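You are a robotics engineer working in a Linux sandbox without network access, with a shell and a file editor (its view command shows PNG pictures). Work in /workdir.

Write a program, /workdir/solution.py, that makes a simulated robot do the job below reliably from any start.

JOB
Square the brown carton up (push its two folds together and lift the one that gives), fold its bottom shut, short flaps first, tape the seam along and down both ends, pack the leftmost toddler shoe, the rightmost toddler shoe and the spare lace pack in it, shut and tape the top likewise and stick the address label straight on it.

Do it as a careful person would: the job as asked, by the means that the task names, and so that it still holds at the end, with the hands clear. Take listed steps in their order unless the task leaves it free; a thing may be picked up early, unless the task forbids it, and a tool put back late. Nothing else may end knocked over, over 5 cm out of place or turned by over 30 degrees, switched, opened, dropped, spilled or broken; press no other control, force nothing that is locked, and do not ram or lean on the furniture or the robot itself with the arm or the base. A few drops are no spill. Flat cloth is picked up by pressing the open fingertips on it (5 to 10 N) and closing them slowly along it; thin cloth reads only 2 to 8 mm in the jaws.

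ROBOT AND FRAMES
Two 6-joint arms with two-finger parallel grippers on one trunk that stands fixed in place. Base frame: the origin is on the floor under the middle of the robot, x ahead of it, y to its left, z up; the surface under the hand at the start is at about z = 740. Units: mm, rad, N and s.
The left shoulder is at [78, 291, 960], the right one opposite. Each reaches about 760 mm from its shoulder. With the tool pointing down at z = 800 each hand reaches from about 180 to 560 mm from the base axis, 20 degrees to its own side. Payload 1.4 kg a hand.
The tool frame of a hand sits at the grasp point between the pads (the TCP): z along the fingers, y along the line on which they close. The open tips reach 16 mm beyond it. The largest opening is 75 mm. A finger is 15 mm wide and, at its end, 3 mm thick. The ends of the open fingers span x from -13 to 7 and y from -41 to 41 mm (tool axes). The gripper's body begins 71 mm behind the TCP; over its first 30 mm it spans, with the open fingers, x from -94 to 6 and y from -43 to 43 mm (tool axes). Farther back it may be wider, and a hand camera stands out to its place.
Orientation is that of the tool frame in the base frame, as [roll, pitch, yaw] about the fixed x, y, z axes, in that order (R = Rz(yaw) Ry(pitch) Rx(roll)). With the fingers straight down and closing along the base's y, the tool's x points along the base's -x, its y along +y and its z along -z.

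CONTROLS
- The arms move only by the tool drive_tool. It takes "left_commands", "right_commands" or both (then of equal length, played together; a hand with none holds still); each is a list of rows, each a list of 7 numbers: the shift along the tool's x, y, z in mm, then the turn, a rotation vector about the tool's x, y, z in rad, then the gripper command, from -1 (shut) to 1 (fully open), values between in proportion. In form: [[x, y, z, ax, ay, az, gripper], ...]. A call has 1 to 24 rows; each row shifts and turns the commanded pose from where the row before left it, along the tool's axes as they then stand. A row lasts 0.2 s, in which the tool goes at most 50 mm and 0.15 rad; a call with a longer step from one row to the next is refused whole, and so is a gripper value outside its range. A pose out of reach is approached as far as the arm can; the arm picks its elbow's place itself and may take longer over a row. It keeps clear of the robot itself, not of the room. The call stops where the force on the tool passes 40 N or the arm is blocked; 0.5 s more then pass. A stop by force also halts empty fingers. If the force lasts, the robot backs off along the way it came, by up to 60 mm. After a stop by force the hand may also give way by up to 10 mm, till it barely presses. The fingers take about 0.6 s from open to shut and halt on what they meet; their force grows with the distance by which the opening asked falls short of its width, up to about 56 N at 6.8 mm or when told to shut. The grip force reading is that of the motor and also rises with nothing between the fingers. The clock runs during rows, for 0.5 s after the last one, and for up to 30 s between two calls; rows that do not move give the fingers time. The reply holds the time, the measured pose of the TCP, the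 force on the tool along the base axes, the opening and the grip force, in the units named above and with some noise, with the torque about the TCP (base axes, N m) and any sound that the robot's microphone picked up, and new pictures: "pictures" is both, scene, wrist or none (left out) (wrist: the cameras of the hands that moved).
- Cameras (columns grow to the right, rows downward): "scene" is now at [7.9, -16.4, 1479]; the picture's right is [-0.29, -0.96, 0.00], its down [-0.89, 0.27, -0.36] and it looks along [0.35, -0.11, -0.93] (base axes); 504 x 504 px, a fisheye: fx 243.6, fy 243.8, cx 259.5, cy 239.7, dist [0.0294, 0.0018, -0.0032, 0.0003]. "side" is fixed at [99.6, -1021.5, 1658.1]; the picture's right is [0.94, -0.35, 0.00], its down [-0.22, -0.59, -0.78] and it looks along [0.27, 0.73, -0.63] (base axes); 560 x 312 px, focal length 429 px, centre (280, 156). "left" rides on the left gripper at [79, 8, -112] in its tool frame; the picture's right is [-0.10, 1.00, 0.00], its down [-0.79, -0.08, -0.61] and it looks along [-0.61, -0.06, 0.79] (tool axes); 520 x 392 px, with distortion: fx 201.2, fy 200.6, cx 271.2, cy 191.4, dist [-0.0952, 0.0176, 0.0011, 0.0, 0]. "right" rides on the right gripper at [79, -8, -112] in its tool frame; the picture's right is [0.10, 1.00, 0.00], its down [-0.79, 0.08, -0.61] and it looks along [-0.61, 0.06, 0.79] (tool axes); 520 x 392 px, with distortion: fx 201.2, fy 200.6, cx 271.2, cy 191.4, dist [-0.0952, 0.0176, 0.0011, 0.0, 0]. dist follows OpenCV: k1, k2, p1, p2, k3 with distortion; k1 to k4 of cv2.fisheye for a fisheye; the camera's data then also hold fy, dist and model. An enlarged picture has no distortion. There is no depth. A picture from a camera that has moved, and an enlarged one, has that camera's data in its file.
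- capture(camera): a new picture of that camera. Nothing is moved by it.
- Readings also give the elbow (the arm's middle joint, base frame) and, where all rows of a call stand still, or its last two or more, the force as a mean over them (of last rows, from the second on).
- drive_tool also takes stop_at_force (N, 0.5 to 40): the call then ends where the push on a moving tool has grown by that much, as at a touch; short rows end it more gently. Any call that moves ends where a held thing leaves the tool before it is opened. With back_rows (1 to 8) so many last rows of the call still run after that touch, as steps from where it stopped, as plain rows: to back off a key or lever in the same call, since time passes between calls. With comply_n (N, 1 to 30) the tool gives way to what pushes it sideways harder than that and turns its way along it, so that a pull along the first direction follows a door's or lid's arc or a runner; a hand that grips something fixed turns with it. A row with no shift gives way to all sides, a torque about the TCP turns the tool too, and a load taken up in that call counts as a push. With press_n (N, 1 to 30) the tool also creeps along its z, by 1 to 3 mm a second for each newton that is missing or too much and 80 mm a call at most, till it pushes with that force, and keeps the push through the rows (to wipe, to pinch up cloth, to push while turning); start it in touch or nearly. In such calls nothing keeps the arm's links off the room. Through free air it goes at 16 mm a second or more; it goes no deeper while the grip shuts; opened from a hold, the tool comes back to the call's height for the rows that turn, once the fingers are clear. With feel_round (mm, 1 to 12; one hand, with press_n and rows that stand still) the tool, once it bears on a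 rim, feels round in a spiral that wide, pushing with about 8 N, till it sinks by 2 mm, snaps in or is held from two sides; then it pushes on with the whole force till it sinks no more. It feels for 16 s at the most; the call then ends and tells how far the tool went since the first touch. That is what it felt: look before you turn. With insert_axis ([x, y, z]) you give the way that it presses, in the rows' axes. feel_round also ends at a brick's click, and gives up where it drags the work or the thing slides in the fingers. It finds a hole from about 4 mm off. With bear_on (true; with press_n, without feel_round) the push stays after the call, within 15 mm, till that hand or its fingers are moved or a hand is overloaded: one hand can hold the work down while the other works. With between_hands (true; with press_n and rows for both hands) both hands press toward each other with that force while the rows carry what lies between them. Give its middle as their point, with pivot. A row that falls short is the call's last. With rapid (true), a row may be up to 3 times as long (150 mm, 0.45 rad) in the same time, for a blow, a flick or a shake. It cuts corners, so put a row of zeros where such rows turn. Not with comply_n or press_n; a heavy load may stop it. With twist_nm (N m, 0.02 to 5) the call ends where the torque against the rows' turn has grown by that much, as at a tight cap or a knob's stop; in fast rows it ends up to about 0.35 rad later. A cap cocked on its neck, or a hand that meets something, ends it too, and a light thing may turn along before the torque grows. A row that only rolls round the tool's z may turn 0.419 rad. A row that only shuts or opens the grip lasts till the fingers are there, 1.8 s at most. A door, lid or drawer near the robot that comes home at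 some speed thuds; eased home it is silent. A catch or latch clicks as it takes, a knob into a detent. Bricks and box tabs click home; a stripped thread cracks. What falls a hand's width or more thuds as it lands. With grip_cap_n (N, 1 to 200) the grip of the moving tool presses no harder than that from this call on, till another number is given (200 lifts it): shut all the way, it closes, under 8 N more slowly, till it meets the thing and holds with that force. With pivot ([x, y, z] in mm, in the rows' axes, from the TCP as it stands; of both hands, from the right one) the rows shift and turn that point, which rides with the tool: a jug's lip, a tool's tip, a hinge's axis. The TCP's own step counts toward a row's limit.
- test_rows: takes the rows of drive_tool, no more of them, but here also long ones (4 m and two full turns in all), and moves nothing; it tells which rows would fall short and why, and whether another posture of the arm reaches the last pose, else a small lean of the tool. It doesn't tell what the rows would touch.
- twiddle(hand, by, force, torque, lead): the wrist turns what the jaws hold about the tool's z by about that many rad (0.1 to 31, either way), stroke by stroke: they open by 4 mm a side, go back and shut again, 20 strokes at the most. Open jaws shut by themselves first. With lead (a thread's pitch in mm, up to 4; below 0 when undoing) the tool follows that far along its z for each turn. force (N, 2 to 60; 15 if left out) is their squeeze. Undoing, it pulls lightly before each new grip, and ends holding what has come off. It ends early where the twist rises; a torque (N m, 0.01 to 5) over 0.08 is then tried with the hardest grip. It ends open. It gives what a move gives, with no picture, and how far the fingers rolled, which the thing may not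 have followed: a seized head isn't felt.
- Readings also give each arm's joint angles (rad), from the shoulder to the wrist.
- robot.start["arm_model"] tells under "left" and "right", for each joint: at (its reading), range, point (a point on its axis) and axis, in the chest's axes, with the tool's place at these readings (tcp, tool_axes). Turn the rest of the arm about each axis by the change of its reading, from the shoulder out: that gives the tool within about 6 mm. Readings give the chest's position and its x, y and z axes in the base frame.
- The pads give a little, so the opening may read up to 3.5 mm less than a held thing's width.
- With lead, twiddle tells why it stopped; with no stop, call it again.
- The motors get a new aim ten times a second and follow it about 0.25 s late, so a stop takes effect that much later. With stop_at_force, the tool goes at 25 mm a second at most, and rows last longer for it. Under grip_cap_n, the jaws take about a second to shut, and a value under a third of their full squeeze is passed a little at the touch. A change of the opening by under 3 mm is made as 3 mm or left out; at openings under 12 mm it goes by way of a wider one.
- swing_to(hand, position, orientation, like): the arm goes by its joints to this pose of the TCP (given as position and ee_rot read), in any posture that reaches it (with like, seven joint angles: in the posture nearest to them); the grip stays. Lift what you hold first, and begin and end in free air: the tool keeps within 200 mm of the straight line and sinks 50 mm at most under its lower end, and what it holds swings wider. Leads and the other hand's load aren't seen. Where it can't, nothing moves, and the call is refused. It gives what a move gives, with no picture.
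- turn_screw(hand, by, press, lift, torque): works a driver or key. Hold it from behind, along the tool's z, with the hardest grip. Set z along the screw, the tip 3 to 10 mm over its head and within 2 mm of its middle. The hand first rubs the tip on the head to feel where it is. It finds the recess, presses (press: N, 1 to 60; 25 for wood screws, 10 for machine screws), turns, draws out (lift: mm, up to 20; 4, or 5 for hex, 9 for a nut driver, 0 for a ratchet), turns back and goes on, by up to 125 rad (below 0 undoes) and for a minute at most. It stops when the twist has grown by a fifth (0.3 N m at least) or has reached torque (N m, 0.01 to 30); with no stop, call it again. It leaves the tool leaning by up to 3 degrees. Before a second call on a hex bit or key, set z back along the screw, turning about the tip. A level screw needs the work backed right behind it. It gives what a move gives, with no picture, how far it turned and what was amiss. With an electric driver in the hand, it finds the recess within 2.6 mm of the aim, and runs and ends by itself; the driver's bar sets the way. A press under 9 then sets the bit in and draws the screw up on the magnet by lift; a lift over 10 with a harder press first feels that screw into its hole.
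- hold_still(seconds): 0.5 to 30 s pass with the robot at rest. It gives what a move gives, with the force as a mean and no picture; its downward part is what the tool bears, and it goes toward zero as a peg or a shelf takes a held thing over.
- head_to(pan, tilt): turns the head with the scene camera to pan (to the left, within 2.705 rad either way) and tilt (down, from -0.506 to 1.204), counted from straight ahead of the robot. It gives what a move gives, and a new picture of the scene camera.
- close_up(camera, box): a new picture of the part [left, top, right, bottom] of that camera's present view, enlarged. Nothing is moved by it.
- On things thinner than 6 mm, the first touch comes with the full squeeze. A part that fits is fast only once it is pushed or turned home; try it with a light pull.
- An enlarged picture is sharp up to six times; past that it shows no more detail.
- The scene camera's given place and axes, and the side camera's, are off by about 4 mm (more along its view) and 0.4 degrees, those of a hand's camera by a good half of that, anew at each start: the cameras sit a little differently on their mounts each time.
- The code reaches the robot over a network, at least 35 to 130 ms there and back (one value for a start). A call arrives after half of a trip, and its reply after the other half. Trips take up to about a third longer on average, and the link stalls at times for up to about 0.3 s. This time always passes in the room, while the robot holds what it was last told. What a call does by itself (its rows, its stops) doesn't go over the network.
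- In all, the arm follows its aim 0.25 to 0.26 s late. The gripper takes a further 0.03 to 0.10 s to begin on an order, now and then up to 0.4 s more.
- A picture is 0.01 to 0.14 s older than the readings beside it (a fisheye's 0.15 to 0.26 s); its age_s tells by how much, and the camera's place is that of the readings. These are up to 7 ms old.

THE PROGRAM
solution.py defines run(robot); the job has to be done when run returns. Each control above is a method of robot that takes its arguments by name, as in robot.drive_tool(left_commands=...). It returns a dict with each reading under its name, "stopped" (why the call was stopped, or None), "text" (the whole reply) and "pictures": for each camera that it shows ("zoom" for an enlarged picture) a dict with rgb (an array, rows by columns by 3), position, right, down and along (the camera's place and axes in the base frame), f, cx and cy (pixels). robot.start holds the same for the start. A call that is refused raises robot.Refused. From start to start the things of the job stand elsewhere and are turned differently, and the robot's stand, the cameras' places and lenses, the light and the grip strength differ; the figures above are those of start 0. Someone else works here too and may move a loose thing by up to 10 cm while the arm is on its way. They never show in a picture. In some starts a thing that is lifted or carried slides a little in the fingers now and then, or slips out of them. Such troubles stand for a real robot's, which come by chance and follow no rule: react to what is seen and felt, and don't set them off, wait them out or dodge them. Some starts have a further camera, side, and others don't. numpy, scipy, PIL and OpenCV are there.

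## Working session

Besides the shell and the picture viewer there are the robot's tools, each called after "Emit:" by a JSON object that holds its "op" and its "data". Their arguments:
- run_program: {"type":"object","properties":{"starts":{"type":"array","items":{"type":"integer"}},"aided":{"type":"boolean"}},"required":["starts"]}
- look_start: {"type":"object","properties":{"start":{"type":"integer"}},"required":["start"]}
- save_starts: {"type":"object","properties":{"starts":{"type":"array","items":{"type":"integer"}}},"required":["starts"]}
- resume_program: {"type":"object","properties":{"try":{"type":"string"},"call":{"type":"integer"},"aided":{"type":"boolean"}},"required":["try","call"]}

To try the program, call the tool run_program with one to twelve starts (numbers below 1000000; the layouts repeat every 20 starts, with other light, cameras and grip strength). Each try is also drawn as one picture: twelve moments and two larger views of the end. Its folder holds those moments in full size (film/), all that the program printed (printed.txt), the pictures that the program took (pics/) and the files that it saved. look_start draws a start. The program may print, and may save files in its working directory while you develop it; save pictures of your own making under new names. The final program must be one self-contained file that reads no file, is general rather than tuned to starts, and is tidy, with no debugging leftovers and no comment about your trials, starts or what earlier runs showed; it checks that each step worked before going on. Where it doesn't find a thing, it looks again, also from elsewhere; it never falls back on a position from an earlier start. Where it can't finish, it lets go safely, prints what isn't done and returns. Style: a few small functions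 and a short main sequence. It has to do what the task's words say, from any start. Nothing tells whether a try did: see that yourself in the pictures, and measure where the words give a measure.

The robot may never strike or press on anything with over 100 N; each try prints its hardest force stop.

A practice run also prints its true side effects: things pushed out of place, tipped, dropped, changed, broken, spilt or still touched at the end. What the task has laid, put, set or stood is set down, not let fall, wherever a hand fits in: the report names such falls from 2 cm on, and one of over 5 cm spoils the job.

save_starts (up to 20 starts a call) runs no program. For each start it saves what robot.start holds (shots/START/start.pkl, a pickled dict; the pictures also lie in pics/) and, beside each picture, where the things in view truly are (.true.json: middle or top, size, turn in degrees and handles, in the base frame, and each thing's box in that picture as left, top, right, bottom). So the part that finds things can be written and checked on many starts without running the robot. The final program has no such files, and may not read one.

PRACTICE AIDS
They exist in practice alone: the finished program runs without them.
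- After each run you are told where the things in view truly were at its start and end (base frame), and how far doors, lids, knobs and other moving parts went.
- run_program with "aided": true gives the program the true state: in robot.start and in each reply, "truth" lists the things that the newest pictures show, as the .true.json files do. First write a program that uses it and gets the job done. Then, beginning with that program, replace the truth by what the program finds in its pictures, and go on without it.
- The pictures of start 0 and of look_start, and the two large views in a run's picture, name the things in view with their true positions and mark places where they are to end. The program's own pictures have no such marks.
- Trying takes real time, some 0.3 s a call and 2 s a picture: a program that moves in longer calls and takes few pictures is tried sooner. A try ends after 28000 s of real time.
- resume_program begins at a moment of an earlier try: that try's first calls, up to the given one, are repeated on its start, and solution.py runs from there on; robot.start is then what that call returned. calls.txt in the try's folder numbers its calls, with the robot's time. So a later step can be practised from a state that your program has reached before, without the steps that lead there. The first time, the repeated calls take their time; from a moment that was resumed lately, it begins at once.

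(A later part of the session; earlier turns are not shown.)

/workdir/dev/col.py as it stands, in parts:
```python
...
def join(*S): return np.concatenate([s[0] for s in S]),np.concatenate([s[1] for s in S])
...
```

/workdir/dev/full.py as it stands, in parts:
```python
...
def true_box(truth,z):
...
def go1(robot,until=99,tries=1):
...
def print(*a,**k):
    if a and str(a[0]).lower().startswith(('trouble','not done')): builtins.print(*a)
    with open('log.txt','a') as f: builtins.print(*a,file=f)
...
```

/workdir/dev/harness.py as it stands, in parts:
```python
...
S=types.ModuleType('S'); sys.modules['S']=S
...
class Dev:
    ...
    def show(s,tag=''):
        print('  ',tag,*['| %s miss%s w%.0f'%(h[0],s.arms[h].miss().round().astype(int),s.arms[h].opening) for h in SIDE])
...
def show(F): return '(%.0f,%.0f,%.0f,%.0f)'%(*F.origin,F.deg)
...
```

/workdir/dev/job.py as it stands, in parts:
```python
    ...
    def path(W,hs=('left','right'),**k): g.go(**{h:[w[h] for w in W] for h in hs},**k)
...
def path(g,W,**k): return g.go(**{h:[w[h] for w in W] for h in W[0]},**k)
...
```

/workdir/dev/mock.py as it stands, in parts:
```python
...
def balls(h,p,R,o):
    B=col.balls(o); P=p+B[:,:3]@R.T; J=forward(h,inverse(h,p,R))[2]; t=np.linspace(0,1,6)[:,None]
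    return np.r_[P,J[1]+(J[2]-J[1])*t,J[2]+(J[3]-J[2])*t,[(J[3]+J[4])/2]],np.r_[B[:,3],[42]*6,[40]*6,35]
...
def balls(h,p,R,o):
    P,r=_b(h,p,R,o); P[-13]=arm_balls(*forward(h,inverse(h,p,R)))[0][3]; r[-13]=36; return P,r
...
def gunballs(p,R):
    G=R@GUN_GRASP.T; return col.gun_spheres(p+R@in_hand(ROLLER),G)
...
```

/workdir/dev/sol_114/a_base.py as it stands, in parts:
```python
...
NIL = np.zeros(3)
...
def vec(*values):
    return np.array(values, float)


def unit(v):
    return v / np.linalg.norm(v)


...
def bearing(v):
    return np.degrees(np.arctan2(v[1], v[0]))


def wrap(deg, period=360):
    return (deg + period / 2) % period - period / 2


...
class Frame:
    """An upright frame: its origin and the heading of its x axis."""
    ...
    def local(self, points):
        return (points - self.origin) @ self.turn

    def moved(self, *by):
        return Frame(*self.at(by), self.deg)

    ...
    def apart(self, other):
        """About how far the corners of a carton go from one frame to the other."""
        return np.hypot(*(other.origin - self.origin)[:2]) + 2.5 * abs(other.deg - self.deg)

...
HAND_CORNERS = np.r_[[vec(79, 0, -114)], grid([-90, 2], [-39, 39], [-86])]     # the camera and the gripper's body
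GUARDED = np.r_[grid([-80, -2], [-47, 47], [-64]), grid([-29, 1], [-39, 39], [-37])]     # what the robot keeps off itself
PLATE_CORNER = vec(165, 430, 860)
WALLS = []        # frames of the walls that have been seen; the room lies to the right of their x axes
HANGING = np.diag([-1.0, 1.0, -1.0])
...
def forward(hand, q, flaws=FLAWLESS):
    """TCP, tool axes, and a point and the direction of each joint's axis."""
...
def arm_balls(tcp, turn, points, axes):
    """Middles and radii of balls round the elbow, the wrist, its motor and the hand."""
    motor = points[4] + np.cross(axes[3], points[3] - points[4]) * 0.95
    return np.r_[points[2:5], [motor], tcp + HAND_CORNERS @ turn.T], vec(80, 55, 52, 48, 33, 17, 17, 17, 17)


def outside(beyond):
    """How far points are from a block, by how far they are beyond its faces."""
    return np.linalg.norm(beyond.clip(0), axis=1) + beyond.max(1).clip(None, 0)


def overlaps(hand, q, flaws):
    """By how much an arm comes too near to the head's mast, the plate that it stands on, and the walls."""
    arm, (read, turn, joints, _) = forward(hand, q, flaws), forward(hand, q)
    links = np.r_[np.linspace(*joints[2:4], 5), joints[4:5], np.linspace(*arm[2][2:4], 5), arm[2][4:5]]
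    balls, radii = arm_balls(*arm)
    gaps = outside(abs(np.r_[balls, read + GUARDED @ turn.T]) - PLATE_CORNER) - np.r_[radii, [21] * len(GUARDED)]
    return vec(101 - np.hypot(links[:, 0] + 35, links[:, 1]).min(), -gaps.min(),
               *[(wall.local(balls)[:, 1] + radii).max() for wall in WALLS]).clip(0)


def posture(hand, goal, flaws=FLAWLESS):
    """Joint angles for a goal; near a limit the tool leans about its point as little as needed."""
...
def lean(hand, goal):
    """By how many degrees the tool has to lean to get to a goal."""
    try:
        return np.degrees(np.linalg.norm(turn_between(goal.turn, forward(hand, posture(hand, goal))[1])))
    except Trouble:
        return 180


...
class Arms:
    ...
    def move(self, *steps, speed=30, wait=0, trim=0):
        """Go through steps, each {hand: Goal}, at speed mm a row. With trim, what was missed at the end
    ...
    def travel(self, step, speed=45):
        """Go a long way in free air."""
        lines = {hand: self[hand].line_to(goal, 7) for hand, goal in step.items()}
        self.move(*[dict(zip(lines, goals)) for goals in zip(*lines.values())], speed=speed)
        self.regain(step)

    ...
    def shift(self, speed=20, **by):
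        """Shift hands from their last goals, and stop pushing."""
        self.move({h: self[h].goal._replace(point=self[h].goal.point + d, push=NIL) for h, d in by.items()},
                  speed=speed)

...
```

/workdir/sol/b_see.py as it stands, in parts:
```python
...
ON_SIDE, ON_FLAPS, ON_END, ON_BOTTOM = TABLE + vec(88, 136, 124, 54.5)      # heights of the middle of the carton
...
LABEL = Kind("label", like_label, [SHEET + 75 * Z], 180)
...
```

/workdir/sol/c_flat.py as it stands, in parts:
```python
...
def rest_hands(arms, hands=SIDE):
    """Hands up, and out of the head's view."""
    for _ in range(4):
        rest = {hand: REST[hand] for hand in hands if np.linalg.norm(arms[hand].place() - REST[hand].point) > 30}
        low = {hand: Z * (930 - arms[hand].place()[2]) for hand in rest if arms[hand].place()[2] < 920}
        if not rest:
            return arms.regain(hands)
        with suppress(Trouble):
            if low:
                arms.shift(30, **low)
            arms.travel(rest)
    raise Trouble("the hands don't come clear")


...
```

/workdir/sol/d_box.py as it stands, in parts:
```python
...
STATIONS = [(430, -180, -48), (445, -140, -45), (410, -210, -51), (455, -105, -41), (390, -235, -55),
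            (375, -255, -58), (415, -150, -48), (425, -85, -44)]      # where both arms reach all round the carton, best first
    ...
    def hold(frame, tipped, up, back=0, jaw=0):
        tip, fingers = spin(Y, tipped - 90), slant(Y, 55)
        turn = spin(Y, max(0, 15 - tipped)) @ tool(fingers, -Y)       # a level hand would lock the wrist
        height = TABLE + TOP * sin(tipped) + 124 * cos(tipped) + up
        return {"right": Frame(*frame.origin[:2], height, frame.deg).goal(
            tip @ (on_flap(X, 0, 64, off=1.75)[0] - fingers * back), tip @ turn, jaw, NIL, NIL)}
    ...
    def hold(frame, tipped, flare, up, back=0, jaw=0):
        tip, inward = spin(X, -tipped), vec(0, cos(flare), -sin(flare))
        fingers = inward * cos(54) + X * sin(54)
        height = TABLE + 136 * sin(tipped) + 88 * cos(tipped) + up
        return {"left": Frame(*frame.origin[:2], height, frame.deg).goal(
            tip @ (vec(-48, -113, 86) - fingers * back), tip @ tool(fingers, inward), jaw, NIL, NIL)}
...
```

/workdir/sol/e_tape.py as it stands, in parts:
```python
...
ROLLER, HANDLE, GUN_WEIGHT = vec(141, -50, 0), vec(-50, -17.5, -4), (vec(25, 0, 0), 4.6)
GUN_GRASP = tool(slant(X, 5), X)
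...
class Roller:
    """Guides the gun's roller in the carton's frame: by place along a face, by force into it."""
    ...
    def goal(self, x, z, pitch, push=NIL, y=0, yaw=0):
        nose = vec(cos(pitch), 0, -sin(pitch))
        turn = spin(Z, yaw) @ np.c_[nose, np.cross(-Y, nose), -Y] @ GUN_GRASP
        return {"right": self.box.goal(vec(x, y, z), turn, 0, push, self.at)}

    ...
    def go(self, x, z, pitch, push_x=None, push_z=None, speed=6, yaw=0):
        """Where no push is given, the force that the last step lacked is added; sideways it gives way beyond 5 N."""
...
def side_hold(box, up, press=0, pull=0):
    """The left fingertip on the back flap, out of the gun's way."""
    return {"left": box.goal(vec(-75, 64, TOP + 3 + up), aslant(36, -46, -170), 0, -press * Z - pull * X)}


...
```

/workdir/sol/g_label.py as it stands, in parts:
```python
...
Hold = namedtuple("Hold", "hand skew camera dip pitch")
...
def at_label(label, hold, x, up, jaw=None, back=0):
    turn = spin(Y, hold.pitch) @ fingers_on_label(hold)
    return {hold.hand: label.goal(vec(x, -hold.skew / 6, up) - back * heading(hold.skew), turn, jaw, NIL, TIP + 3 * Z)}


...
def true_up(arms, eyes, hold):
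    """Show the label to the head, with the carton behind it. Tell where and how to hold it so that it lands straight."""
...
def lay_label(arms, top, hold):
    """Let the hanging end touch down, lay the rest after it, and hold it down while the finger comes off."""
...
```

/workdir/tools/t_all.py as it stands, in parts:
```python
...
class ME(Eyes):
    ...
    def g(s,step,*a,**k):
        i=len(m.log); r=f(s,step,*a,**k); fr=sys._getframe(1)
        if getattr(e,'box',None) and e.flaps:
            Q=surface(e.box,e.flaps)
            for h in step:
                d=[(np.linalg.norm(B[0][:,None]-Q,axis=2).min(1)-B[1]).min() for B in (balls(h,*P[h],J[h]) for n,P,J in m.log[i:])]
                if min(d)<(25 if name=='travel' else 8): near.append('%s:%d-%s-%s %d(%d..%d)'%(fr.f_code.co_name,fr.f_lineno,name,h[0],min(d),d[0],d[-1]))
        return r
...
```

```bash
cd /workdir && grep -n "left end" runs/115_start302/log.txt; n=$(grep -n "left end" runs/115_start302/log.txt | head -1 | cut -d: -f1); sed -n "$((n-52)),$((n+2))p" runs/115_start302/log.txt | cut -c1-120; echo ....; sed -n "$((n+3)),$((n+75))p" runs/115_start302/log.txt | grep -v "   !" | cut -c1-120 | tail -32
```

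```text
118:Trouble: no tape ran off at the carton's left end
#   165 95 92 > 168 0 95 F -0.2 -0.1 0.0  
#   165 20 92 > 168 0 21 F -0.1 0.5 -0.6  
   roller off -4 err 4 m0.70
#   163 0 92 > 166 2 2 F -0.1 0.1 -0.4  
#   146 0 92 > 136 0 0 F -0.9 -0.2 -0.4  
#   136 0 92 > 135 0 0 F -2.9 0.3 -0.6  
#   135 0 92 > 133 -1 -1 F -5.4 0.8 -0.6  
#   133 8 92 > 132 0 6 F -6.0 0.7 -0.1  rip 
#   133 20 92 > 133 1 19 F -6.0 -0.2 0.4  rip 
#   133 32 92 > 133 0 31 F -6.0 -0.9 0.8  
#   133 38 92 > 136 0 39 F -2.4 -0.9 0.4  rip 
#   133 43 92 > 136 0 42 F -2.4 -0.3 0.3  
#   133 48 92 > 136 0 47 F -2.4 0.2 0.3  
#   133 53 92 > 135 0 53 F -2.3 0.2 0.3  
#   133 58 92 > 130 0 59 F -2.0 0.7 -0.3  
#   133 63 92 > 128 0 62 F -1.9 0.3 -0.2  
#   133 68 92 > 114 -1 66 F -1.0 -0.3 0.0  
#   112 70 92 > 114 1 71 F -0.1 -0.6 -0.1  
#   112 66 92 > 111 0 65 F -0.1 -0.2 -1.5  
#   112 62 92 > 113 0 62 F -0.2 -0.2 -7.0  rip 
#   93 62 92 > 99 0 63 F -0.7 0.2 -7.1  
#   80 65 90 > 79 0 64 F -0.6 0.0 -7.9  rip 
#   60 64 88 > 57 0 64 F -0.4 0.5 -8.4  rip 
#   45 64 82 > 44 0 65 F -0.4 0.9 -8.3  
#   30 65 77 > 30 0 65 F -0.5 0.8 -7.9  rip 
#   15 65 72 > 15 0 65 F -0.6 0.5 -7.8  rip 
#   0 65 67 > 0 0 65 F -0.4 0.9 -8.3  
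#   -15 65 61 > -14 0 65 F -0.4 1.1 -8.2  rip 
#   -30 65 55 > -29 0 65 F -0.6 0.7 -7.7  rip 
#   -45 65 49 > -43 0 65 F -1.0 0.2 -7.6  
#   -60 65 43 > -59 0 65 F -0.8 0.6 -8.2  rip 
#   -75 65 36 > -75 0 65 F -0.6 0.9 -8.3  rip 
#   -90 65 30 > -89 0 65 F -0.3 1.5 -8.2  rip 
#   -104 65 24 > -105 2 66 F -0.7 0.5 -5.5  rip 
#   -111 66 22 > -119 3 65 F 0.6 1.0 -5.8  
#   -118 65 22 > -118 3 65 F -0.5 -1.0 -5.0  
#   -125 65 22 > -137 0 44 F -0.4 -0.8 -0.3  
   ! 272 the left upper arm leant on something, up to 5 N
#   -147 37 18 > -146 -6 38 F 1.8 3.2 -0.6  
   ! 273 the left upper arm leant on something, up to 7 N
#   -149 29 18 > -150 0 31 F 2.8 4.2 -1.5  
   ! 274 the left upper arm leant on something, up to 6 N
#   -150 29 18 > -140 -4 33 F 2.7 3.8 -1.2  
#   -140 29 18 > -132 0 36 F 5.8 1.8 -1.5  
#   -132 19 20 > -131 2 27 F 8.6 2.1 -3.8  
#   -131 10 23 > -132 3 13 F 7.2 0.6 -4.0  
#   -132 3 27 > -131 3 2 F 5.9 -2.5 -2.5  
#   -131 3 35 > -131 0 3 F 7.5 -2.1 -2.5  
#   -131 3 41 > -131 -1 4 F 8.3 -0.0 -3.5  
#   -131 3 47 > -131 -1 3 F 7.7 0.9 -3.8  
   ! 282 heard: snap
#   -131 3 53 > -131 0 4 F 7.7 1.6 -4.2  snap 
Trouble: no tape ran off at the carton's left end
    > (380,-256,876,-59) th88 bb90 fb90 lb95 rb91
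# settle [-11.  -1.  -5.]
....
#   -104 54 24 > -104 1 57 F -2.6 -2.3 -5.4  rip 
#   -111 57 22 > -111 0 58 F -1.1 -0.6 -6.4  
#   -118 58 22 > -117 1 59 F -2.8 -2.5 -4.8  
#   -125 59 22 > -140 -3 30 F -3.1 -4.2 0.8  
#   -150 26 18 > -149 1 25 F -2.3 -2.8 1.6  
#   -152 18 18 > -151 0 19 F -2.3 -2.6 1.3  
#   -151 18 18 > -142 -8 23 F 0.2 -0.3 -0.1  
#   -142 18 18 > -128 -10 24 F 1.1 0.0 -0.5  
#   -128 8 20 > -128 0 7 F 0.8 -2.2 0.9  rip 
#   -128 0 23 > -125 0 4 F 2.6 -2.1 -0.0  
#   -125 -7 27 > -125 1 -6 F 1.3 -4.2 1.0  
#   -125 -7 35 > -124 0 -6 F 2.6 -3.5 0.6  
#   -124 -7 41 > -124 0 -5 F 2.8 -2.8 -0.0  
#   -124 -7 47 > -122 -7 -16 F 2.3 -2.3 0.6  
#   -122 -7 53 > -124 1 -8 F 1.8 -4.2 1.9  
#   -124 -7 59 > -127 4 -1 F 3.1 -3.6 0.9  snap 
   box (441,-297,876,-42) th88 bb90 fb90 lb95 rb90
   tape 1.0
== 9tape: call 405 t711
    > c [ 445. -293.  877.] phi -0 b -1
    > c [ 386. -267.  926.] phi 76 b -9
    > c [ 398. -280.  871.] phi 85 b -1
   box (401,-284,864,-148) th88 bb90 fb90 lb93 rb90 ERR [-1.  2.] 89
   tape 0.0
== 10turn_on_end: call 420 t741
   box (401,-284,864,-148) th88 bb90 fb90 lb93 rb90 ERR [-1.  1.] 88
    > c [ 402. -280.  864.] phi 90 b 0
    > c [ 322. -208.  794.] phi -180 b -1
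   box (321,-208,792,-59) th88 fb90 lb91
== 11turn_on_bottom: call 434 t767
   l shoe err [-2. -4. -2.]  q1.00/0.63
# pack 36.0 44.6 [-1.9  1.7 -3.8]
```

```bash
cd /workdir; for f in runs/11[0-5]*/log.txt runs/10[5-9]*/log.txt; do awk -v d=$(basename $(dirname $f)) '/^== /{s=$2} /leant on|touched|struck/{m=$0; sub(/.*the (left|right)/,"&",m); gsub(/.* ! [0-9]+ /,"",m); gsub(/heard: [a-z, ]*(rip|snap) /,"",m); k=m; gsub(/[0-9]+/,"",k); if(!(s k in seen)){seen[s k]=1; print d, "after", s, substr(m,1,90)}}' $f; done | sed 's/_start/ /; s/leant on something, up to//' | awk '{ $2=$2"(L"$2%20")"; print }' | sort -k4,4 | head -90; sed -n '/def gun_spheres/,/^def /p' dev/col.py tools/col.py 2>/dev/null
```

```text
105 204(L4) after 13pack: the left forearm 6 N
105 204(L4) after 2calibrate: the left forearm 7 N
114 262(L2) after 2calibrate: the left forearm 7 N
114 264(L4) after 2calibrate: the left forearm 7 N
114 265(L5) after 2calibrate: the left forearm 6 N
110 222(L2) after 8roll_flap: the left upper arm 7 N
115 302(L2) after 8roll_flap: the left upper arm 5 N
def gun_spheres(roller,G):
    B=np.array([(x,-17.5,0,14) for x in range(-145,-20,25)]+[(35+30*np.cos(t),10+30*np.sin(t),0,30) for t in np.arange(6)*1.047]+[(100,-35,0,26),(141,-50,15,12),(141,-50,-15,12)],float)
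    return roller+(B[:,:3]-V(141,-50,0))@G.T,B[:,3]
def join(*S): return np.concatenate([s[0] for s in S]),np.concatenate([s[1] for s in S])
```

```bash
cd /workdir && grep -B3 -A1 "leant" runs/114_start262/log.txt | cut -c1-150 | head -12; ls runs | grep "^115" | tr '\n' ' '; grep "   box" runs/115_start302/log.txt | sed -n 10,22p | cut -c1-60; cat > tools/t_far.py <<'E'
import sys; sys.path.insert(0,'/workdir/dev')
from mock import *
def gaps(box,hold,poses=((-137,44,22),(-150,31,18),(-132,20,20),(-131,3,27),(-131,3,56),(-156,3,38),(-166,90,38,NIL,-35))):
    R=Roller(None,box); g=hold['left']; q=posture('left',g); tcp,turn,J,_=forward('left',q); L=balls('left',tcp,turn,0); o=[]
    for p in poses:
        gr=R.goal(*p)['right']; t,r=forward('right',posture('right',gr))[:2]
        o.append('%4d/%3d%s'%(col.apart(L,gunballs(t,r)),col.apart(L,balls('right',t,r,22)),'*%d'%lean('right',gr) if lean('right',gr)>1 else ''))
    return ' '.join(o)+' lean %d'%lean('left',g)+' elbow %s'%J[2].round()
if __name__=='__main__':
  for z in(ON_FLAPS,ON_BOTTOM):
    for x,y,d in STATIONS+[(380,-256,-59)]:
        box=Frame(x,y,z,d); print(show(box),gaps(box,side_hold(box,0)))
E
python3 tools/t_far.py
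```

```text
== 2calibrate: call 47 t63
Trouble: the flat carton doesn't come free
   span 16.5 -24.022419316902415
   ! 125 the left forearm leant on something, up to 7 N
   ! 126 the left forearm leant on something, up to 5 N
   box (301,-207,829,-94) th89 
115_start302 115_start304 115_start305 115_start309 115_start310 115_start311 115_start312 115_start313 115_start315 115_start316 115_start329 115_start332    box (369,-265,876,-58) th89 bb44 lb95 rb91
   box (370,-264,876,-58) th89 bb44 lb95 rb91 q1.00/0.78
   box (370,-262,877,-60) th89 bb44 lb95 rb91 q1.00/0.78
   box (382,-255,876,-59) th88 bb44 fb46 lb95 rb91
   box? (383,-257,876,-58) [89. 90. 46. 51.] 
   box (381,-256,876,-59) th88 bb90 fb90 lb95 rb91
   box (432,-300,876,-44) th88 bb90 fb90 lb95 rb91
   box? (433,-302,876,-45) [86. 86. 96. 97.] 
   box (434,-298,876,-44) th88 bb90 fb90 lb95 rb91 ERR [-7. 
   box (441,-297,876,-42) th88 bb90 fb90 lb95 rb90
   box (401,-284,864,-148) th88 bb90 fb90 lb93 rb90 ERR [-1.
   box (401,-284,864,-148) th88 bb90 fb90 lb93 rb90 ERR [-1.
   box (321,-208,792,-59) th88 fb90 lb91
(430,-180,876,-48)   56/104   46/ 95*2   61/108   61/ 97   50/ 86   63/102   99/108 lean 0 elbow [ 256.  183. 1122.]
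(445,-140,876,-45)   49/ 99   45/ 96   57/108   61/ 97   50/ 86   56/102   89/105 lean 0 elbow [ 251.  206. 1140.]
(410,-210,876,-51)   57/ 99   38/ 85*5   61/108   61/ 97   50/ 86   63/102  100/109 lean 0 elbow [ 257.  165. 1108.]
(455,-105,876,-41)   49/103   45/ 96   60/108   61/ 97   50/ 86   60/102   87/108 lean 0 elbow [ 239.  226. 1159.]
(390,-235,876,-55)   50/ 81*1   15/ 64*7   51/ 95*1   58/ 97   50/ 86   59/ 90  100/109*1 lean 0 elbow [ 265.  142. 1073.]
(375,-255,876,-58)   48/ 78*2    9/ 59*7   48/ 90*2   57/ 93   50/ 84   56/ 88   97/108*1 lean 2 elbow [ 260.  133. 1069.]
(415,-150,876,-48)   38/ 91*2   26/ 78*4   48/ 99*1   61/ 97   50/ 86   54/102   88/104*5 lean 0 elbow [ 239.  202. 1149.]
(425,-85,876,-44)   26/ 78*1   34/ 82*8   32/ 85*1   43/ 90   50/ 86   36/ 85   48/ 79*5 lean 0 elbow [ 226.  236. 1171.]
(380,-256,876,-59)   42/ 76   14/ 63*4   44/ 89   50/ 89   49/ 82   50/ 84   94/101*1 lean 4 elbow [ 262.  134. 1068.]
(430,-180,794,-48)   60/114   57/119*2   59/102*2   57/ 93*1   50/ 86   63/102   90/121 lean 0 elbow [ 264.  178. 1109.]
(445,-140,794,-45)   60/114   59/117*2   60/103*2   59/ 96   50/ 86   63/102   82/120 lean 0 elbow [ 263.  200. 1124.]
(410,-210,794,-51)   60/114   52/110*5   59/102*3   57/ 93*2   50/ 86   63/102   95/120 lean 0 elbow [ 262.  161. 1098.]
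(455,-105,794,-41)   60/114   59/115*2   60/102*2   60/ 97   50/ 86   63/102   84/124 lean 0 elbow [ 256.  219. 1141.]
(390,-235,794,-55)   59/112*1   49/ 95*7   60/102*3   55/ 90*3   50/ 86   63/102   95/114*1 lean 0 elbow [ 263.  144. 1078.]
(375,-255,794,-58)   57/102*2   46/ 81*7   61/103*3   54/ 89*3   50/ 86   63/102   97/108*1 lean 0 elbow [ 265.  128. 1052.]
(415,-150,794,-48)   57/109*2   58/102*5   61/103*3   57/ 93*2   50/ 86   63/102   82/118*5 lean 0 elbow [ 253.  194. 1132.]
(425,-85,794,-44)   45/ 93*1   48/ 99*7   57/103*3   59/ 94*1   50/ 86   53/ 99   44/ 86*5 lean 0 elbow [ 246.  228. 1154.]
(380,-256,794,-59)   47/ 91   37/ 78*4   57/102*3   53/ 88*3   50/ 85   53/ 96   94/ 99*1 lean 0 elbow [ 272.  125. 1030.]
```

```bash
cd /workdir && cp -r sol dev/sol_117 && tools/e <<'E'
fn(A,'overlaps','''def overlaps(hand, q, flaws):
    """By how much an arm comes too near to the head's mast, the plate that it stands on, its own camera and the walls."""
    arm, (read, turn, joints, _) = forward(hand, q, flaws), forward(hand, q)
    links = np.r_[np.linspace(*joints[2:4], 5), joints[4:5], np.linspace(*arm[2][2:4], 5), arm[2][4:5]]
    upper = np.r_[np.linspace(joints[0] - 70 * Z, joints[0], 3), np.linspace(*joints[1:3], 12)]
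    balls, radii = arm_balls(*arm)
    gaps = outside(abs(np.r_[balls, read + GUARDED @ turn.T]) - PLATE_CORNER) - np.r_[radii, [21] * len(GUARDED)]
    return vec(101 - np.hypot(links[:, 0] + 35, links[:, 1]).min(), -gaps.min(),
               OWN - np.linalg.norm(upper - read - turn @ HAND_CORNERS[0], axis=1).min(),
               *[(wall.local(balls)[:, 1] + radii).max() for wall in WALLS]).clip(0)
''')
sub(A,"WALLS = [] ","OWN = 88\nWALLS = [] ")
sub(C,"""    for _ in range(4):
        rest = {hand""","""    for tries in range(5):
        rest = {hand""")
sub(C,"""            if low:
                arms.shift(30, **low)""","""            if tries in (2, 3):
                arms.move(rest)       # by the joints, as the straight way is barred
            elif low:
                arms.shift(30, **low)""")
E
sed -n '/^def tape(/,$p' sol/e_tape.py; sed -n '/^def let_go(/,$p' sol/h_run.py
cat > solution.py <<'E'
import sys; sys.path.insert(0,'/workdir/dev')
from full import *
def truly2(r):
    if r.x>-85 and r.x<160 and not 50<r.x<70: return ''
    TT=r.arms.robot.capture(camera='scene').get('truth',[]); T={t['name']:t for t in TT}; g=T.get('red tape gun'); t=true_box(TT,r.box.origin[2])
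    if not g: return ''
    F=Frame(*t['c'],wrap(bearing(t['a'])+60,180)-60) if t else r.box
    c,h=vec(*g['centre']),vec(*g['handles'][0]); A=r.arms.right; G=A.turn@GUN_GRASP.T; u=unit(h-c); v=unit(np.cross(G[:,2],u)); u0=unit(vec(-93.3,-17.4,0)); p=c+u*(ROLLER@u0)+v*(ROLLER@np.cross(Z,u0))
    ul,ub=-u@F.turn,-(G@u0)@F.turn
    return '| true %d %d %d yaw %.0f/%.0f pit %.0f/%.0f box %s'%(*F.local(p).round(),np.degrees(np.arcsin(ul[1])),np.degrees(np.arcsin(ub[1])),np.degrees(np.arctan2(-ul[2],ul[0])),np.degrees(np.arctan2(-ub[2],ub[0])),'%d %d %.0f'%(*r.box.local(F.origin)[:2].round(),F.deg-r.box.deg) if t else '?')
def run(robot):
    lab=[t for t in robot.start['truth'] if t['name']=='address label'][0]
    if lab['centre'][0]<700:
        S.truly=truly2; return go(robot,9,2)
    d=go1(robot,2,3); a,e=d.arms,d.eyes
    for own,box,skew in((88,(406,-214,-52),58),(88,(406,-214,-52),44),(88,(430,-180,-48),66),(88,(395,-228,-54),52),(0,(406,-214,-52),52),(0,(406,-214,-52),44)):
        S.OWN=own; e.box=Frame(*box[:2],ON_BOTTOM,box[2]); print('TEST',own,box,skew)
        h=Hold('right',skew,-90,0,12); e.label_in=lambda h:(h.skew/6,0)
        try:
            a.travel(at_label(e.places[LABEL.name][0].moved(0,0,75),h._replace(dip=24,pitch=10),-125,140,0))
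            lay_label(a,*true_up(a,e,h)); print('ok')
        except Trouble as t: print('TROUBLE',t); return
E
python3 tools/t_all.py 11,20 2 9 12
```

```text
lint done
def tape(arms, eyes):
    if eyes.carton().apart(station(eyes, eyes.box.origin[2])) > 25 and eyes.flaps == AJAR:
        let_go_of_end(arms, steer(arms, eyes, Y, 47, STATIONS), Y, 47)
    take_gun(arms, eyes)
    hold_shut(arms, eyes)
    tape_seam(arms, eyes, eyes.box)
    put_back(arms, "right")
    rest_hands(arms)
    eyes.carton(SHUT)
    if eyes.tape_on(LANE) < 0.95:
        raise Trouble("the tape doesn't cover the seam")
def let_go(arms):
    """Put back what is carried, let go of the rest and draw the hands away."""
    for arm in (arms.left, arms.right):
        arms.move({arm.hand: Goal(arm.place(), arm.turn)}, speed=10, wait=6)
        if arm.source and arm.opening > 12 > arm.jaw:
            arms.shift(15, **{arm.hand: Z * max(0, TABLE + 285 - arm.tcp[2])})
            put_back(arms, arm.hand)
        else:
            arm.load = NIL, 0
            arms.grip(arm.hand, min(75, arm.opening + 25))
            arms.shift(15, **{arm.hand: 20 * Z - 50 * arm.turn[:, 2]})
            rest_hands(arms, [arm.hand])
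    rest_hands(arms)


def attempt(arms, eyes, step, *arguments):
    """Tell whether a step worked, at one of several tries."""
    for eyes.failures in range(6):
        try:
            step(arms, eyes, *arguments)
            return True
        except Trouble as trouble:
            print("Trouble:", trouble)
            spy("box")
        for _ in range(3):
            with suppress(Trouble):
                let_go(arms)
                break
    return False


def run(robot):
    arms = Arms(robot)
    eyes = Eyes(arms)
    for done, (_, *step) in enumerate(STEPS):
        if not attempt(arms, eyes, *step):
            print("Not done:", "; ".join(name for name, *_ in STEPS[done:]))
            return
    print("The carton is packed, taped and labelled.")
2/11 owncam-r -14@0 lean-r 15@0 | 2/20 (390,-235,794,-55)('left', -15, 90, 0, 15)   | 
9/11 owncam-r -13@0 | 9/20 (430,-180,794,-48)('right', 60, -90, 36, 10)          owncam-r -18@19 ownbody-r 7@19 lean-r 12@19 | 
12/11 owncam-r -12@0 | 12/20 (430,-180,794,-48)('right', 60, -90, 36, 10)             owncam-r -18@19 ownbody-r 7@19 lean-r 12@19 | 
```

Emit:
{"op": "run_program", "data": {"starts": [362,302,365,369], "aided": true}}

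```text
start 362: the program ran to its end; ended at 824 s after 455 calls; force stops 0; side effects: none; picture: runs/118_start362/film.png
truly, at the start (base frame, mm): toddler shoe middle [526.0, -23.0, 771.0], turned -140.0 degrees; brown carton inside top [263.0, -156.0, 828.0], turned -143.0 degrees; toddler shoe middle [455.0, -77.0, 771.0], turned -146.0 degrees; spare lace pack middle [412.0, 104.0, 754.0], turned 46.0 degrees; address label middle [584.0, -180.0, 815.0], turned -143.0 degrees; brown carton left top flap middle [372.0, -241.0, 749.0], turned to 0.0 degrees (shut 90.0, open 0.0); brown carton left wall middle [318.0, -170.0, 749.0], turned to 2.0 degrees (shut 90.0, open 0.0); brown carton front top flap middle [347.0, -266.0, 742.0], turned to 0.0 degrees (shut 90.0, open 0.0); brown carton left bottom flap middle [263.0, -98.0, 749.0], turned to 0.0 degrees (shut 90.0, open 0.0); brown carton front bottom flap middle [233.0, -116.0, 742.0], turned to 0.0 degrees (shut 90.0, open 0.0); brown carton back top flap middle [212.0, -369.0, 752.0], turned to 0.0 degrees (shut 90.0, open 0.0); brown carton back wall middle [155.0, -294.0, 752.0], turned to 178.0 degrees (shut 90.0, open 0.0); brown carton back bottom flap middle [98.0, -220.0, 752.0], turned to 0.0 degrees (shut 90.0, open 0.0); label feeder middle [599.0, -201.0, 777.0], turned -143.0 degrees; carton leaflet middle [482.0, -583.0, 873.0], turned -143.0 degrees
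truly, at the end (base frame, mm): brown carton middle [316.0, -315.0, 876.0], turned -55.0 degrees; toddler shoe middle [531.0, -18.0, 771.0], turned -141.0 degrees; brown carton inside top [387.0, -266.0, 921.0], turned -55.0 degrees; toddler shoe middle [484.0, -54.0, 780.0], turned -144.0 degrees; spare lace pack middle [412.0, 104.0, 754.0], turned 46.0 degrees; address label middle [584.0, -180.0, 815.0], turned -143.0 degrees; brown carton front bottom flap middle [351.0, -291.0, 927.0], turned to 89.8 degrees (shut 90.0, open 0.0); red tape gun middle [38.0, -608.0, 769.0], turned 37.0 degrees; brown carton right bottom flap middle [435.0, -333.0, 922.0], turned to 91.6 degrees (shut 90.0, open 0.0); brown carton front top flap middle [316.0, -315.0, 783.0], turned to 1.3 degrees (shut 90.0, open 0.0); brown carton right wall middle [458.0, -369.0, 876.0], turned to 87.8 degrees (shut 90.0, open 0.0); brown carton left bottom flap middle [343.0, -205.0, 918.0], turned to 96.3 degrees (shut 90.0, open 0.0); brown carton back bottom flap middle [427.0, -247.0, 927.0], turned to 90.3 degrees (shut 90.0, open 0.0); carton leaflet middle [492.0, -601.0, 873.0], turned -146.0 degrees; brown carton left wall middle [320.0, -168.0, 876.0], turned to 87.8 degrees (shut 90.0, open 0.0); brown carton right top flap middle [457.0, -369.0, 787.0], turned to 1.0 degrees (shut 90.0, open 0.0)
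truly, parts that move: brown carton left top flap turns from 90 (shut) to 0 (open) degrees: 0 at the start, 0 to 1.5 on the way, 1.1 at the end; brown carton left wall turns from 90 (shut) to 0 (open) degrees: 2 at the start, 2 to 135 on the way, 87.8 at the end; brown carton front top flap turns from 90 (shut) to 0 (open) degrees: 0 at the start, -0.3 to 1.6 on the way, 1.3 at the end; brown carton left bottom flap turns from 90 (shut) to 0 (open) degrees: 0 at the start, 0 to 162.7 on the way, 96.3 at the end; brown carton front bottom flap turns from 90 (shut) to 0 (open) degrees: 0 at the start, 0 to 89.9 on the way, 89.8 at the end; brown carton back top flap turns from 90 (shut) to 0 (open) degrees: 0 at the start, -1.5 to 2.8 on the way, 0.4 at the end; brown carton back wall turns from 90 (shut) to 0 (open) degrees: 178 at the start, 45 to 178 on the way, 92.2 at the end; brown carton back bottom flap turns from 90 (shut) to 0 (open) degrees: 0 at the start, -29.7 to 90.3 on the way, 90.3 at the end
Trouble: the flat carton doesn't come free
Trouble: the fingertips aren't at the folds

start 302: the program ran to its end; ended at 836 s after 509 calls; force stops 1, the hardest at 40 N; side effects: none; picture: runs/118_start302/film.png
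truly, at the start (base frame, mm): toddler shoe middle [526.0, -23.0, 771.0], turned -140.0 degrees; brown carton inside top [263.0, -156.0, 828.0], turned -143.0 degrees; toddler shoe middle [455.0, -77.0, 771.0], turned -146.0 degrees; spare lace pack middle [412.0, 104.0, 754.0], turned 46.0 degrees; address label middle [584.0, -180.0, 815.0], turned -143.0 degrees; brown carton front top flap middle [347.0, -266.0, 742.0], turned to 0.0 degrees (shut 90.0, open 0.0); brown carton left top flap middle [372.0, -241.0, 749.0], turned to 0.0 degrees (shut 90.0, open 0.0); brown carton left wall middle [318.0, -170.0, 749.0], turned to 2.0 degrees (shut 90.0, open 0.0); brown carton back top flap middle [212.0, -369.0, 752.0], turned to 0.0 degrees (shut 90.0, open 0.0); brown carton back wall middle [155.0, -294.0, 752.0], turned to 178.0 degrees (shut 90.0, open 0.0); brown carton left bottom flap middle [263.0, -98.0, 749.0], turned to 0.0 degrees (shut 90.0, open 0.0); brown carton front bottom flap middle [233.0, -116.0, 742.0], turned to 0.0 degrees (shut 90.0, open 0.0); brown carton back bottom flap middle [98.0, -220.0, 752.0], turned to 0.0 degrees (shut 90.0, open 0.0); label feeder middle [599.0, -201.0, 777.0], turned -143.0 degrees; carton leaflet middle [482.0, -583.0, 873.0], turned -143.0 degrees
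truly, at the end (base frame, mm): brown carton middle [303.0, -309.0, 876.0], turned -58.0 degrees; toddler shoe middle [526.0, -23.0, 771.0], turned -140.0 degrees; brown carton inside top [377.0, -264.0, 921.0], turned -58.0 degrees; toddler shoe middle [463.0, -50.0, 771.0], turned -136.0 degrees; spare lace pack middle [412.0, 104.0, 754.0], turned 46.0 degrees; address label middle [584.0, -180.0, 815.0], turned -143.0 degrees; brown carton front bottom flap middle [340.0, -287.0, 927.0], turned to 90.1 degrees (shut 90.0, open 0.0); red tape gun middle [47.0, -603.0, 769.0], turned 35.0 degrees; brown carton right bottom flap middle [421.0, -333.0, 922.0], turned to 91.0 degrees (shut 90.0, open 0.0); brown carton right wall middle [443.0, -370.0, 876.0], turned to 87.9 degrees (shut 90.0, open 0.0); brown carton front top flap middle [304.0, -309.0, 783.0], turned to 1.8 degrees (shut 90.0, open 0.0); brown carton left bottom flap middle [336.0, -200.0, 920.0], turned to 94.8 degrees (shut 90.0, open 0.0); brown carton back bottom flap middle [417.0, -246.0, 927.0], turned to 90.3 degrees (shut 90.0, open 0.0); carton leaflet middle [490.0, -589.0, 873.0], turned -143.0 degrees; brown carton right top flap middle [442.0, -369.0, 787.0], turned to 0.9 degrees (shut 90.0, open 0.0); brown carton left wall middle [315.0, -163.0, 876.0], turned to 87.9 degrees (shut 90.0, open 0.0)
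truly, parts that move: brown carton front top flap turns from 90 (shut) to 0 (open) degrees: 0 at the start, 0 to 1.8 on the way, 1.8 at the end; brown carton left top flap turns from 90 (shut) to 0 (open) degrees: 0 at the start, 0 to 3.1 on the way, 1.1 at the end; brown carton left wall turns from 90 (shut) to 0 (open) degrees: 2 at the start, 2 to 135 on the way, 87.9 at the end; brown carton back top flap turns from 90 (shut) to 0 (open) degrees: 0 at the start, -1.2 to 2.8 on the way, 0.3 at the end; brown carton back wall turns from 90 (shut) to 0 (open) degrees: 178 at the start, 45 to 178 on the way, 92.1 at the end; brown carton left bottom flap turns from 90 (shut) to 0 (open) degrees: 0 at the start, 0 to 159.8 on the way, 94.8 at the end; brown carton front bottom flap turns from 90 (shut) to 0 (open) degrees: 0 at the start, 0 to 90.4 on the way, 90.1 at the end; brown carton back bottom flap turns from 90 (shut) to 0 (open) degrees: 0 at the start, -29.3 to 90.3 on the way, 90.3 at the end
Trouble: stopped in row 6 (left hand): the force on the tool passed its limit at 40 N (the readings are from after the stop); the commanded pose is now the measured one
Trouble: no tape ran off at the carton's left end

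start 365: the program ran to its end; ended at 562 s after 332 calls; force stops 0; side effects: none; picture: runs/118_start365/film.png
truly, at the start (base frame, mm): toddler shoe middle [539.0, -40.0, 771.0], turned -136.0 degrees; brown carton inside top [283.0, -187.0, 828.0], turned -139.0 degrees; toddler shoe middle [471.0, -98.0, 771.0], turned -142.0 degrees; spare lace pack middle [561.0, 63.0, 754.0], turned -48.0 degrees; address label middle [605.0, -194.0, 815.0], turned -139.0 degrees; brown carton left wall middle [339.0, -198.0, 749.0], turned to 2.0 degrees (shut 90.0, open 0.0); brown carton left top flap middle [398.0, -266.0, 749.0], turned to 0.0 degrees (shut 90.0, open 0.0); brown carton front top flap middle [374.0, -292.0, 742.0], turned to 0.0 degrees (shut 90.0, open 0.0); brown carton left bottom flap middle [281.0, -130.0, 749.0], turned to 0.0 degrees (shut 90.0, open 0.0); brown carton front bottom flap middle [251.0, -150.0, 742.0], turned to 0.0 degrees (shut 90.0, open 0.0); brown carton back wall middle [183.0, -331.0, 752.0], turned to 178.0 degrees (shut 90.0, open 0.0); brown carton back top flap middle [245.0, -403.0, 752.0], turned to 0.0 degrees (shut 90.0, open 0.0); brown carton back bottom flap middle [122.0, -260.0, 752.0], turned to 0.0 degrees (shut 90.0, open 0.0); label feeder middle [622.0, -214.0, 777.0], turned -139.0 degrees; carton leaflet middle [527.0, -602.0, 873.0], turned -139.0 degrees
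truly, at the end (base frame, mm): brown carton middle [303.0, -303.0, 876.0], turned -57.0 degrees; toddler shoe middle [539.0, -40.0, 771.0], turned -136.0 degrees; brown carton inside top [376.0, -256.0, 921.0], turned -57.0 degrees; toddler shoe middle [476.0, -81.0, 771.0], turned -148.0 degrees; spare lace pack middle [561.0, 63.0, 754.0], turned -48.0 degrees; address label middle [605.0, -194.0, 815.0], turned -139.0 degrees; brown carton front bottom flap middle [340.0, -280.0, 927.0], turned to 89.8 degrees (shut 90.0, open 0.0); red tape gun middle [84.0, -649.0, 769.0], turned 40.0 degrees; brown carton right bottom flap middle [422.0, -323.0, 922.0], turned to 91.0 degrees (shut 90.0, open 0.0); brown carton right wall middle [445.0, -360.0, 876.0], turned to 87.8 degrees (shut 90.0, open 0.0); brown carton front top flap middle [304.0, -303.0, 783.0], turned to 1.8 degrees (shut 90.0, open 0.0); brown carton left bottom flap middle [333.0, -193.0, 920.0], turned to 94.5 degrees (shut 90.0, open 0.0); brown carton back bottom flap middle [416.0, -237.0, 927.0], turned to 90.3 degrees (shut 90.0, open 0.0); brown carton right top flap middle [444.0, -361.0, 787.0], turned to -0.1 degrees (shut 90.0, open 0.0); brown carton left wall middle [311.0, -156.0, 876.0], turned to 87.8 degrees (shut 90.0, open 0.0); carton leaflet middle [527.0, -602.0, 873.0], turned -139.0 degrees
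truly, parts that move: brown carton left wall turns from 90 (shut) to 0 (open) degrees: 2 at the start, 2 to 135 on the way, 87.8 at the end; brown carton left top flap turns from 90 (shut) to 0 (open) degrees: 0 at the start, 0 to 2 on the way, 1.1 at the end; brown carton front top flap turns from 90 (shut) to 0 (open) degrees: 0 at the start, 0 to 2.9 on the way, 1.8 at the end; brown carton left bottom flap turns from 90 (shut) to 0 (open) degrees: 0 at the start, 0 to 160.9 on the way, 94.5 at the end; brown carton front bottom flap turns from 90 (shut) to 0 (open) degrees: 0 at the start, 0 to 89.9 on the way, 89.8 at the end; brown carton back wall turns from 90 (shut) to 0 (open) degrees: 178 at the start, 45 to 178 on the way, 92.2 at the end; brown carton back top flap turns from 90 (shut) to 0 (open) degrees: 0 at the start, -0.2 to 1.8 on the way, 0.2 at the end; brown carton back bottom flap turns from 90 (shut) to 0 (open) degrees: 0 at the start, -29.9 to 90.3 on the way, 90.3 at the end

start 369: the program ran to its end; ended at 315 s after 182 calls; force stops 0; side effects: none; picture: runs/118_start369/film.png
truly, at the start (base frame, mm): toddler shoe middle [691.0, -25.0, 771.0], turned -150.0 degrees; brown carton inside top [324.0, -48.0, 828.0], turned -142.0 degrees; toddler shoe middle [583.0, -84.0, 771.0], turned -173.0 degrees; spare lace pack middle [580.0, 84.0, 754.0], turned -132.0 degrees; address label middle [711.0, -232.0, 815.0], turned -180.0 degrees; brown carton back top flap middle [277.0, -262.0, 752.0], turned to 0.0 degrees (shut 90.0, open 0.0); brown carton left bottom flap middle [323.0, 9.0, 749.0], turned to 0.0 degrees (shut 90.0, open 0.0); brown carton back wall middle [219.0, -188.0, 752.0], turned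 to 178.0 degrees (shut 90.0, open 0.0); brown carton front top flap middle [410.0, -156.0, 742.0], turned to 0.0 degrees (shut 90.0, open 0.0); brown carton front bottom flap middle [293.0, -9.0, 742.0], turned to 0.0 degrees (shut 90.0, open 0.0); brown carton left top flap middle [435.0, -131.0, 749.0], turned to 0.0 degrees (shut 90.0, open 0.0); brown carton left wall middle [379.0, -61.0, 749.0], turned to 2.0 degrees (shut 90.0, open 0.0); brown carton back bottom flap middle [160.0, -115.0, 752.0], turned to 0.0 degrees (shut 90.0, open 0.0); red tape gun middle [248.0, -510.0, 769.0], turned 21.0 degrees; label feeder middle [711.0, -258.0, 777.0], turned -180.0 degrees
truly, at the end (base frame, mm): brown carton middle [352.0, -83.0, 742.0], turned -142.0 degrees; toddler shoe middle [691.0, -25.0, 771.0], turned -150.0 degrees; brown carton inside top [324.0, -48.0, 828.0], turned -142.0 degrees; toddler shoe middle [583.0, -84.0, 771.0], turned -173.0 degrees; spare lace pack middle [580.0, 84.0, 754.0], turned -132.0 degrees; address label middle [711.0, -232.0, 815.0], turned -180.0 degrees; brown carton back top flap middle [277.0, -262.0, 752.0], turned to 0.0 degrees (shut 90.0, open 0.0); brown carton back wall middle [219.0, -188.0, 752.0], turned to 178.0 degrees (shut 90.0, open 0.0); brown carton back bottom flap middle [160.0, -115.0, 752.0], turned to 0.0 degrees (shut 90.0, open 0.0); brown carton front top flap middle [410.0, -156.0, 742.0], turned to 0.0 degrees (shut 90.0, open 0.0); brown carton left wall middle [379.0, -61.0, 749.0], turned to 2.0 degrees (shut 90.0, open 0.0); brown carton left bottom flap middle [323.0, 9.0, 749.0], turned to 0.0 degrees (shut 90.0, open 0.0); brown carton left top flap middle [435.0, -131.0, 749.0],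 turned to 0.0 degrees (shut 90.0, open 0.0); brown carton front bottom flap middle [293.0, -9.0, 742.0], turned to 0.0 degrees (shut 90.0, open 0.0); red tape gun middle [248.0, -510.0, 769.0], turned 21.0 degrees
truly, parts that move: brown carton back top flap turns from 90 (shut) to 0 (open) degrees: 0 at the start, 0 to 0 on the way, 0 at the end; brown carton left bottom flap turns from 90 (shut) to 0 (open) degrees: 0 at the start, 0 to 0 on the way, 0 at the end; brown carton back wall turns from 90 (shut) to 0 (open) degrees: 178 at the start, 178 to 178 on the way, 178 at the end; brown carton front top flap turns from 90 (shut) to 0 (open) degrees: 0 at the start, 0 to 0 on the way, 0 at the end; brown carton front bottom flap turns from 90 (shut) to 0 (open) degrees: 0 at the start, 0 to 0 on the way, 0 at the end; brown carton left top flap turns from 90 (shut) to 0 (open) degrees: 0 at the start, 0 to 0 on the way, 0 at the end; brown carton left wall turns from 90 (shut) to 0 (open) degrees: 2 at the start, 2 to 2 on the way, 2 at the end; brown carton back bottom flap turns from 90 (shut) to 0 (open) degrees: 0 at the start, 0 to 0 on the way, 0 at the end
TROUBLE the hands don't come clear
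```

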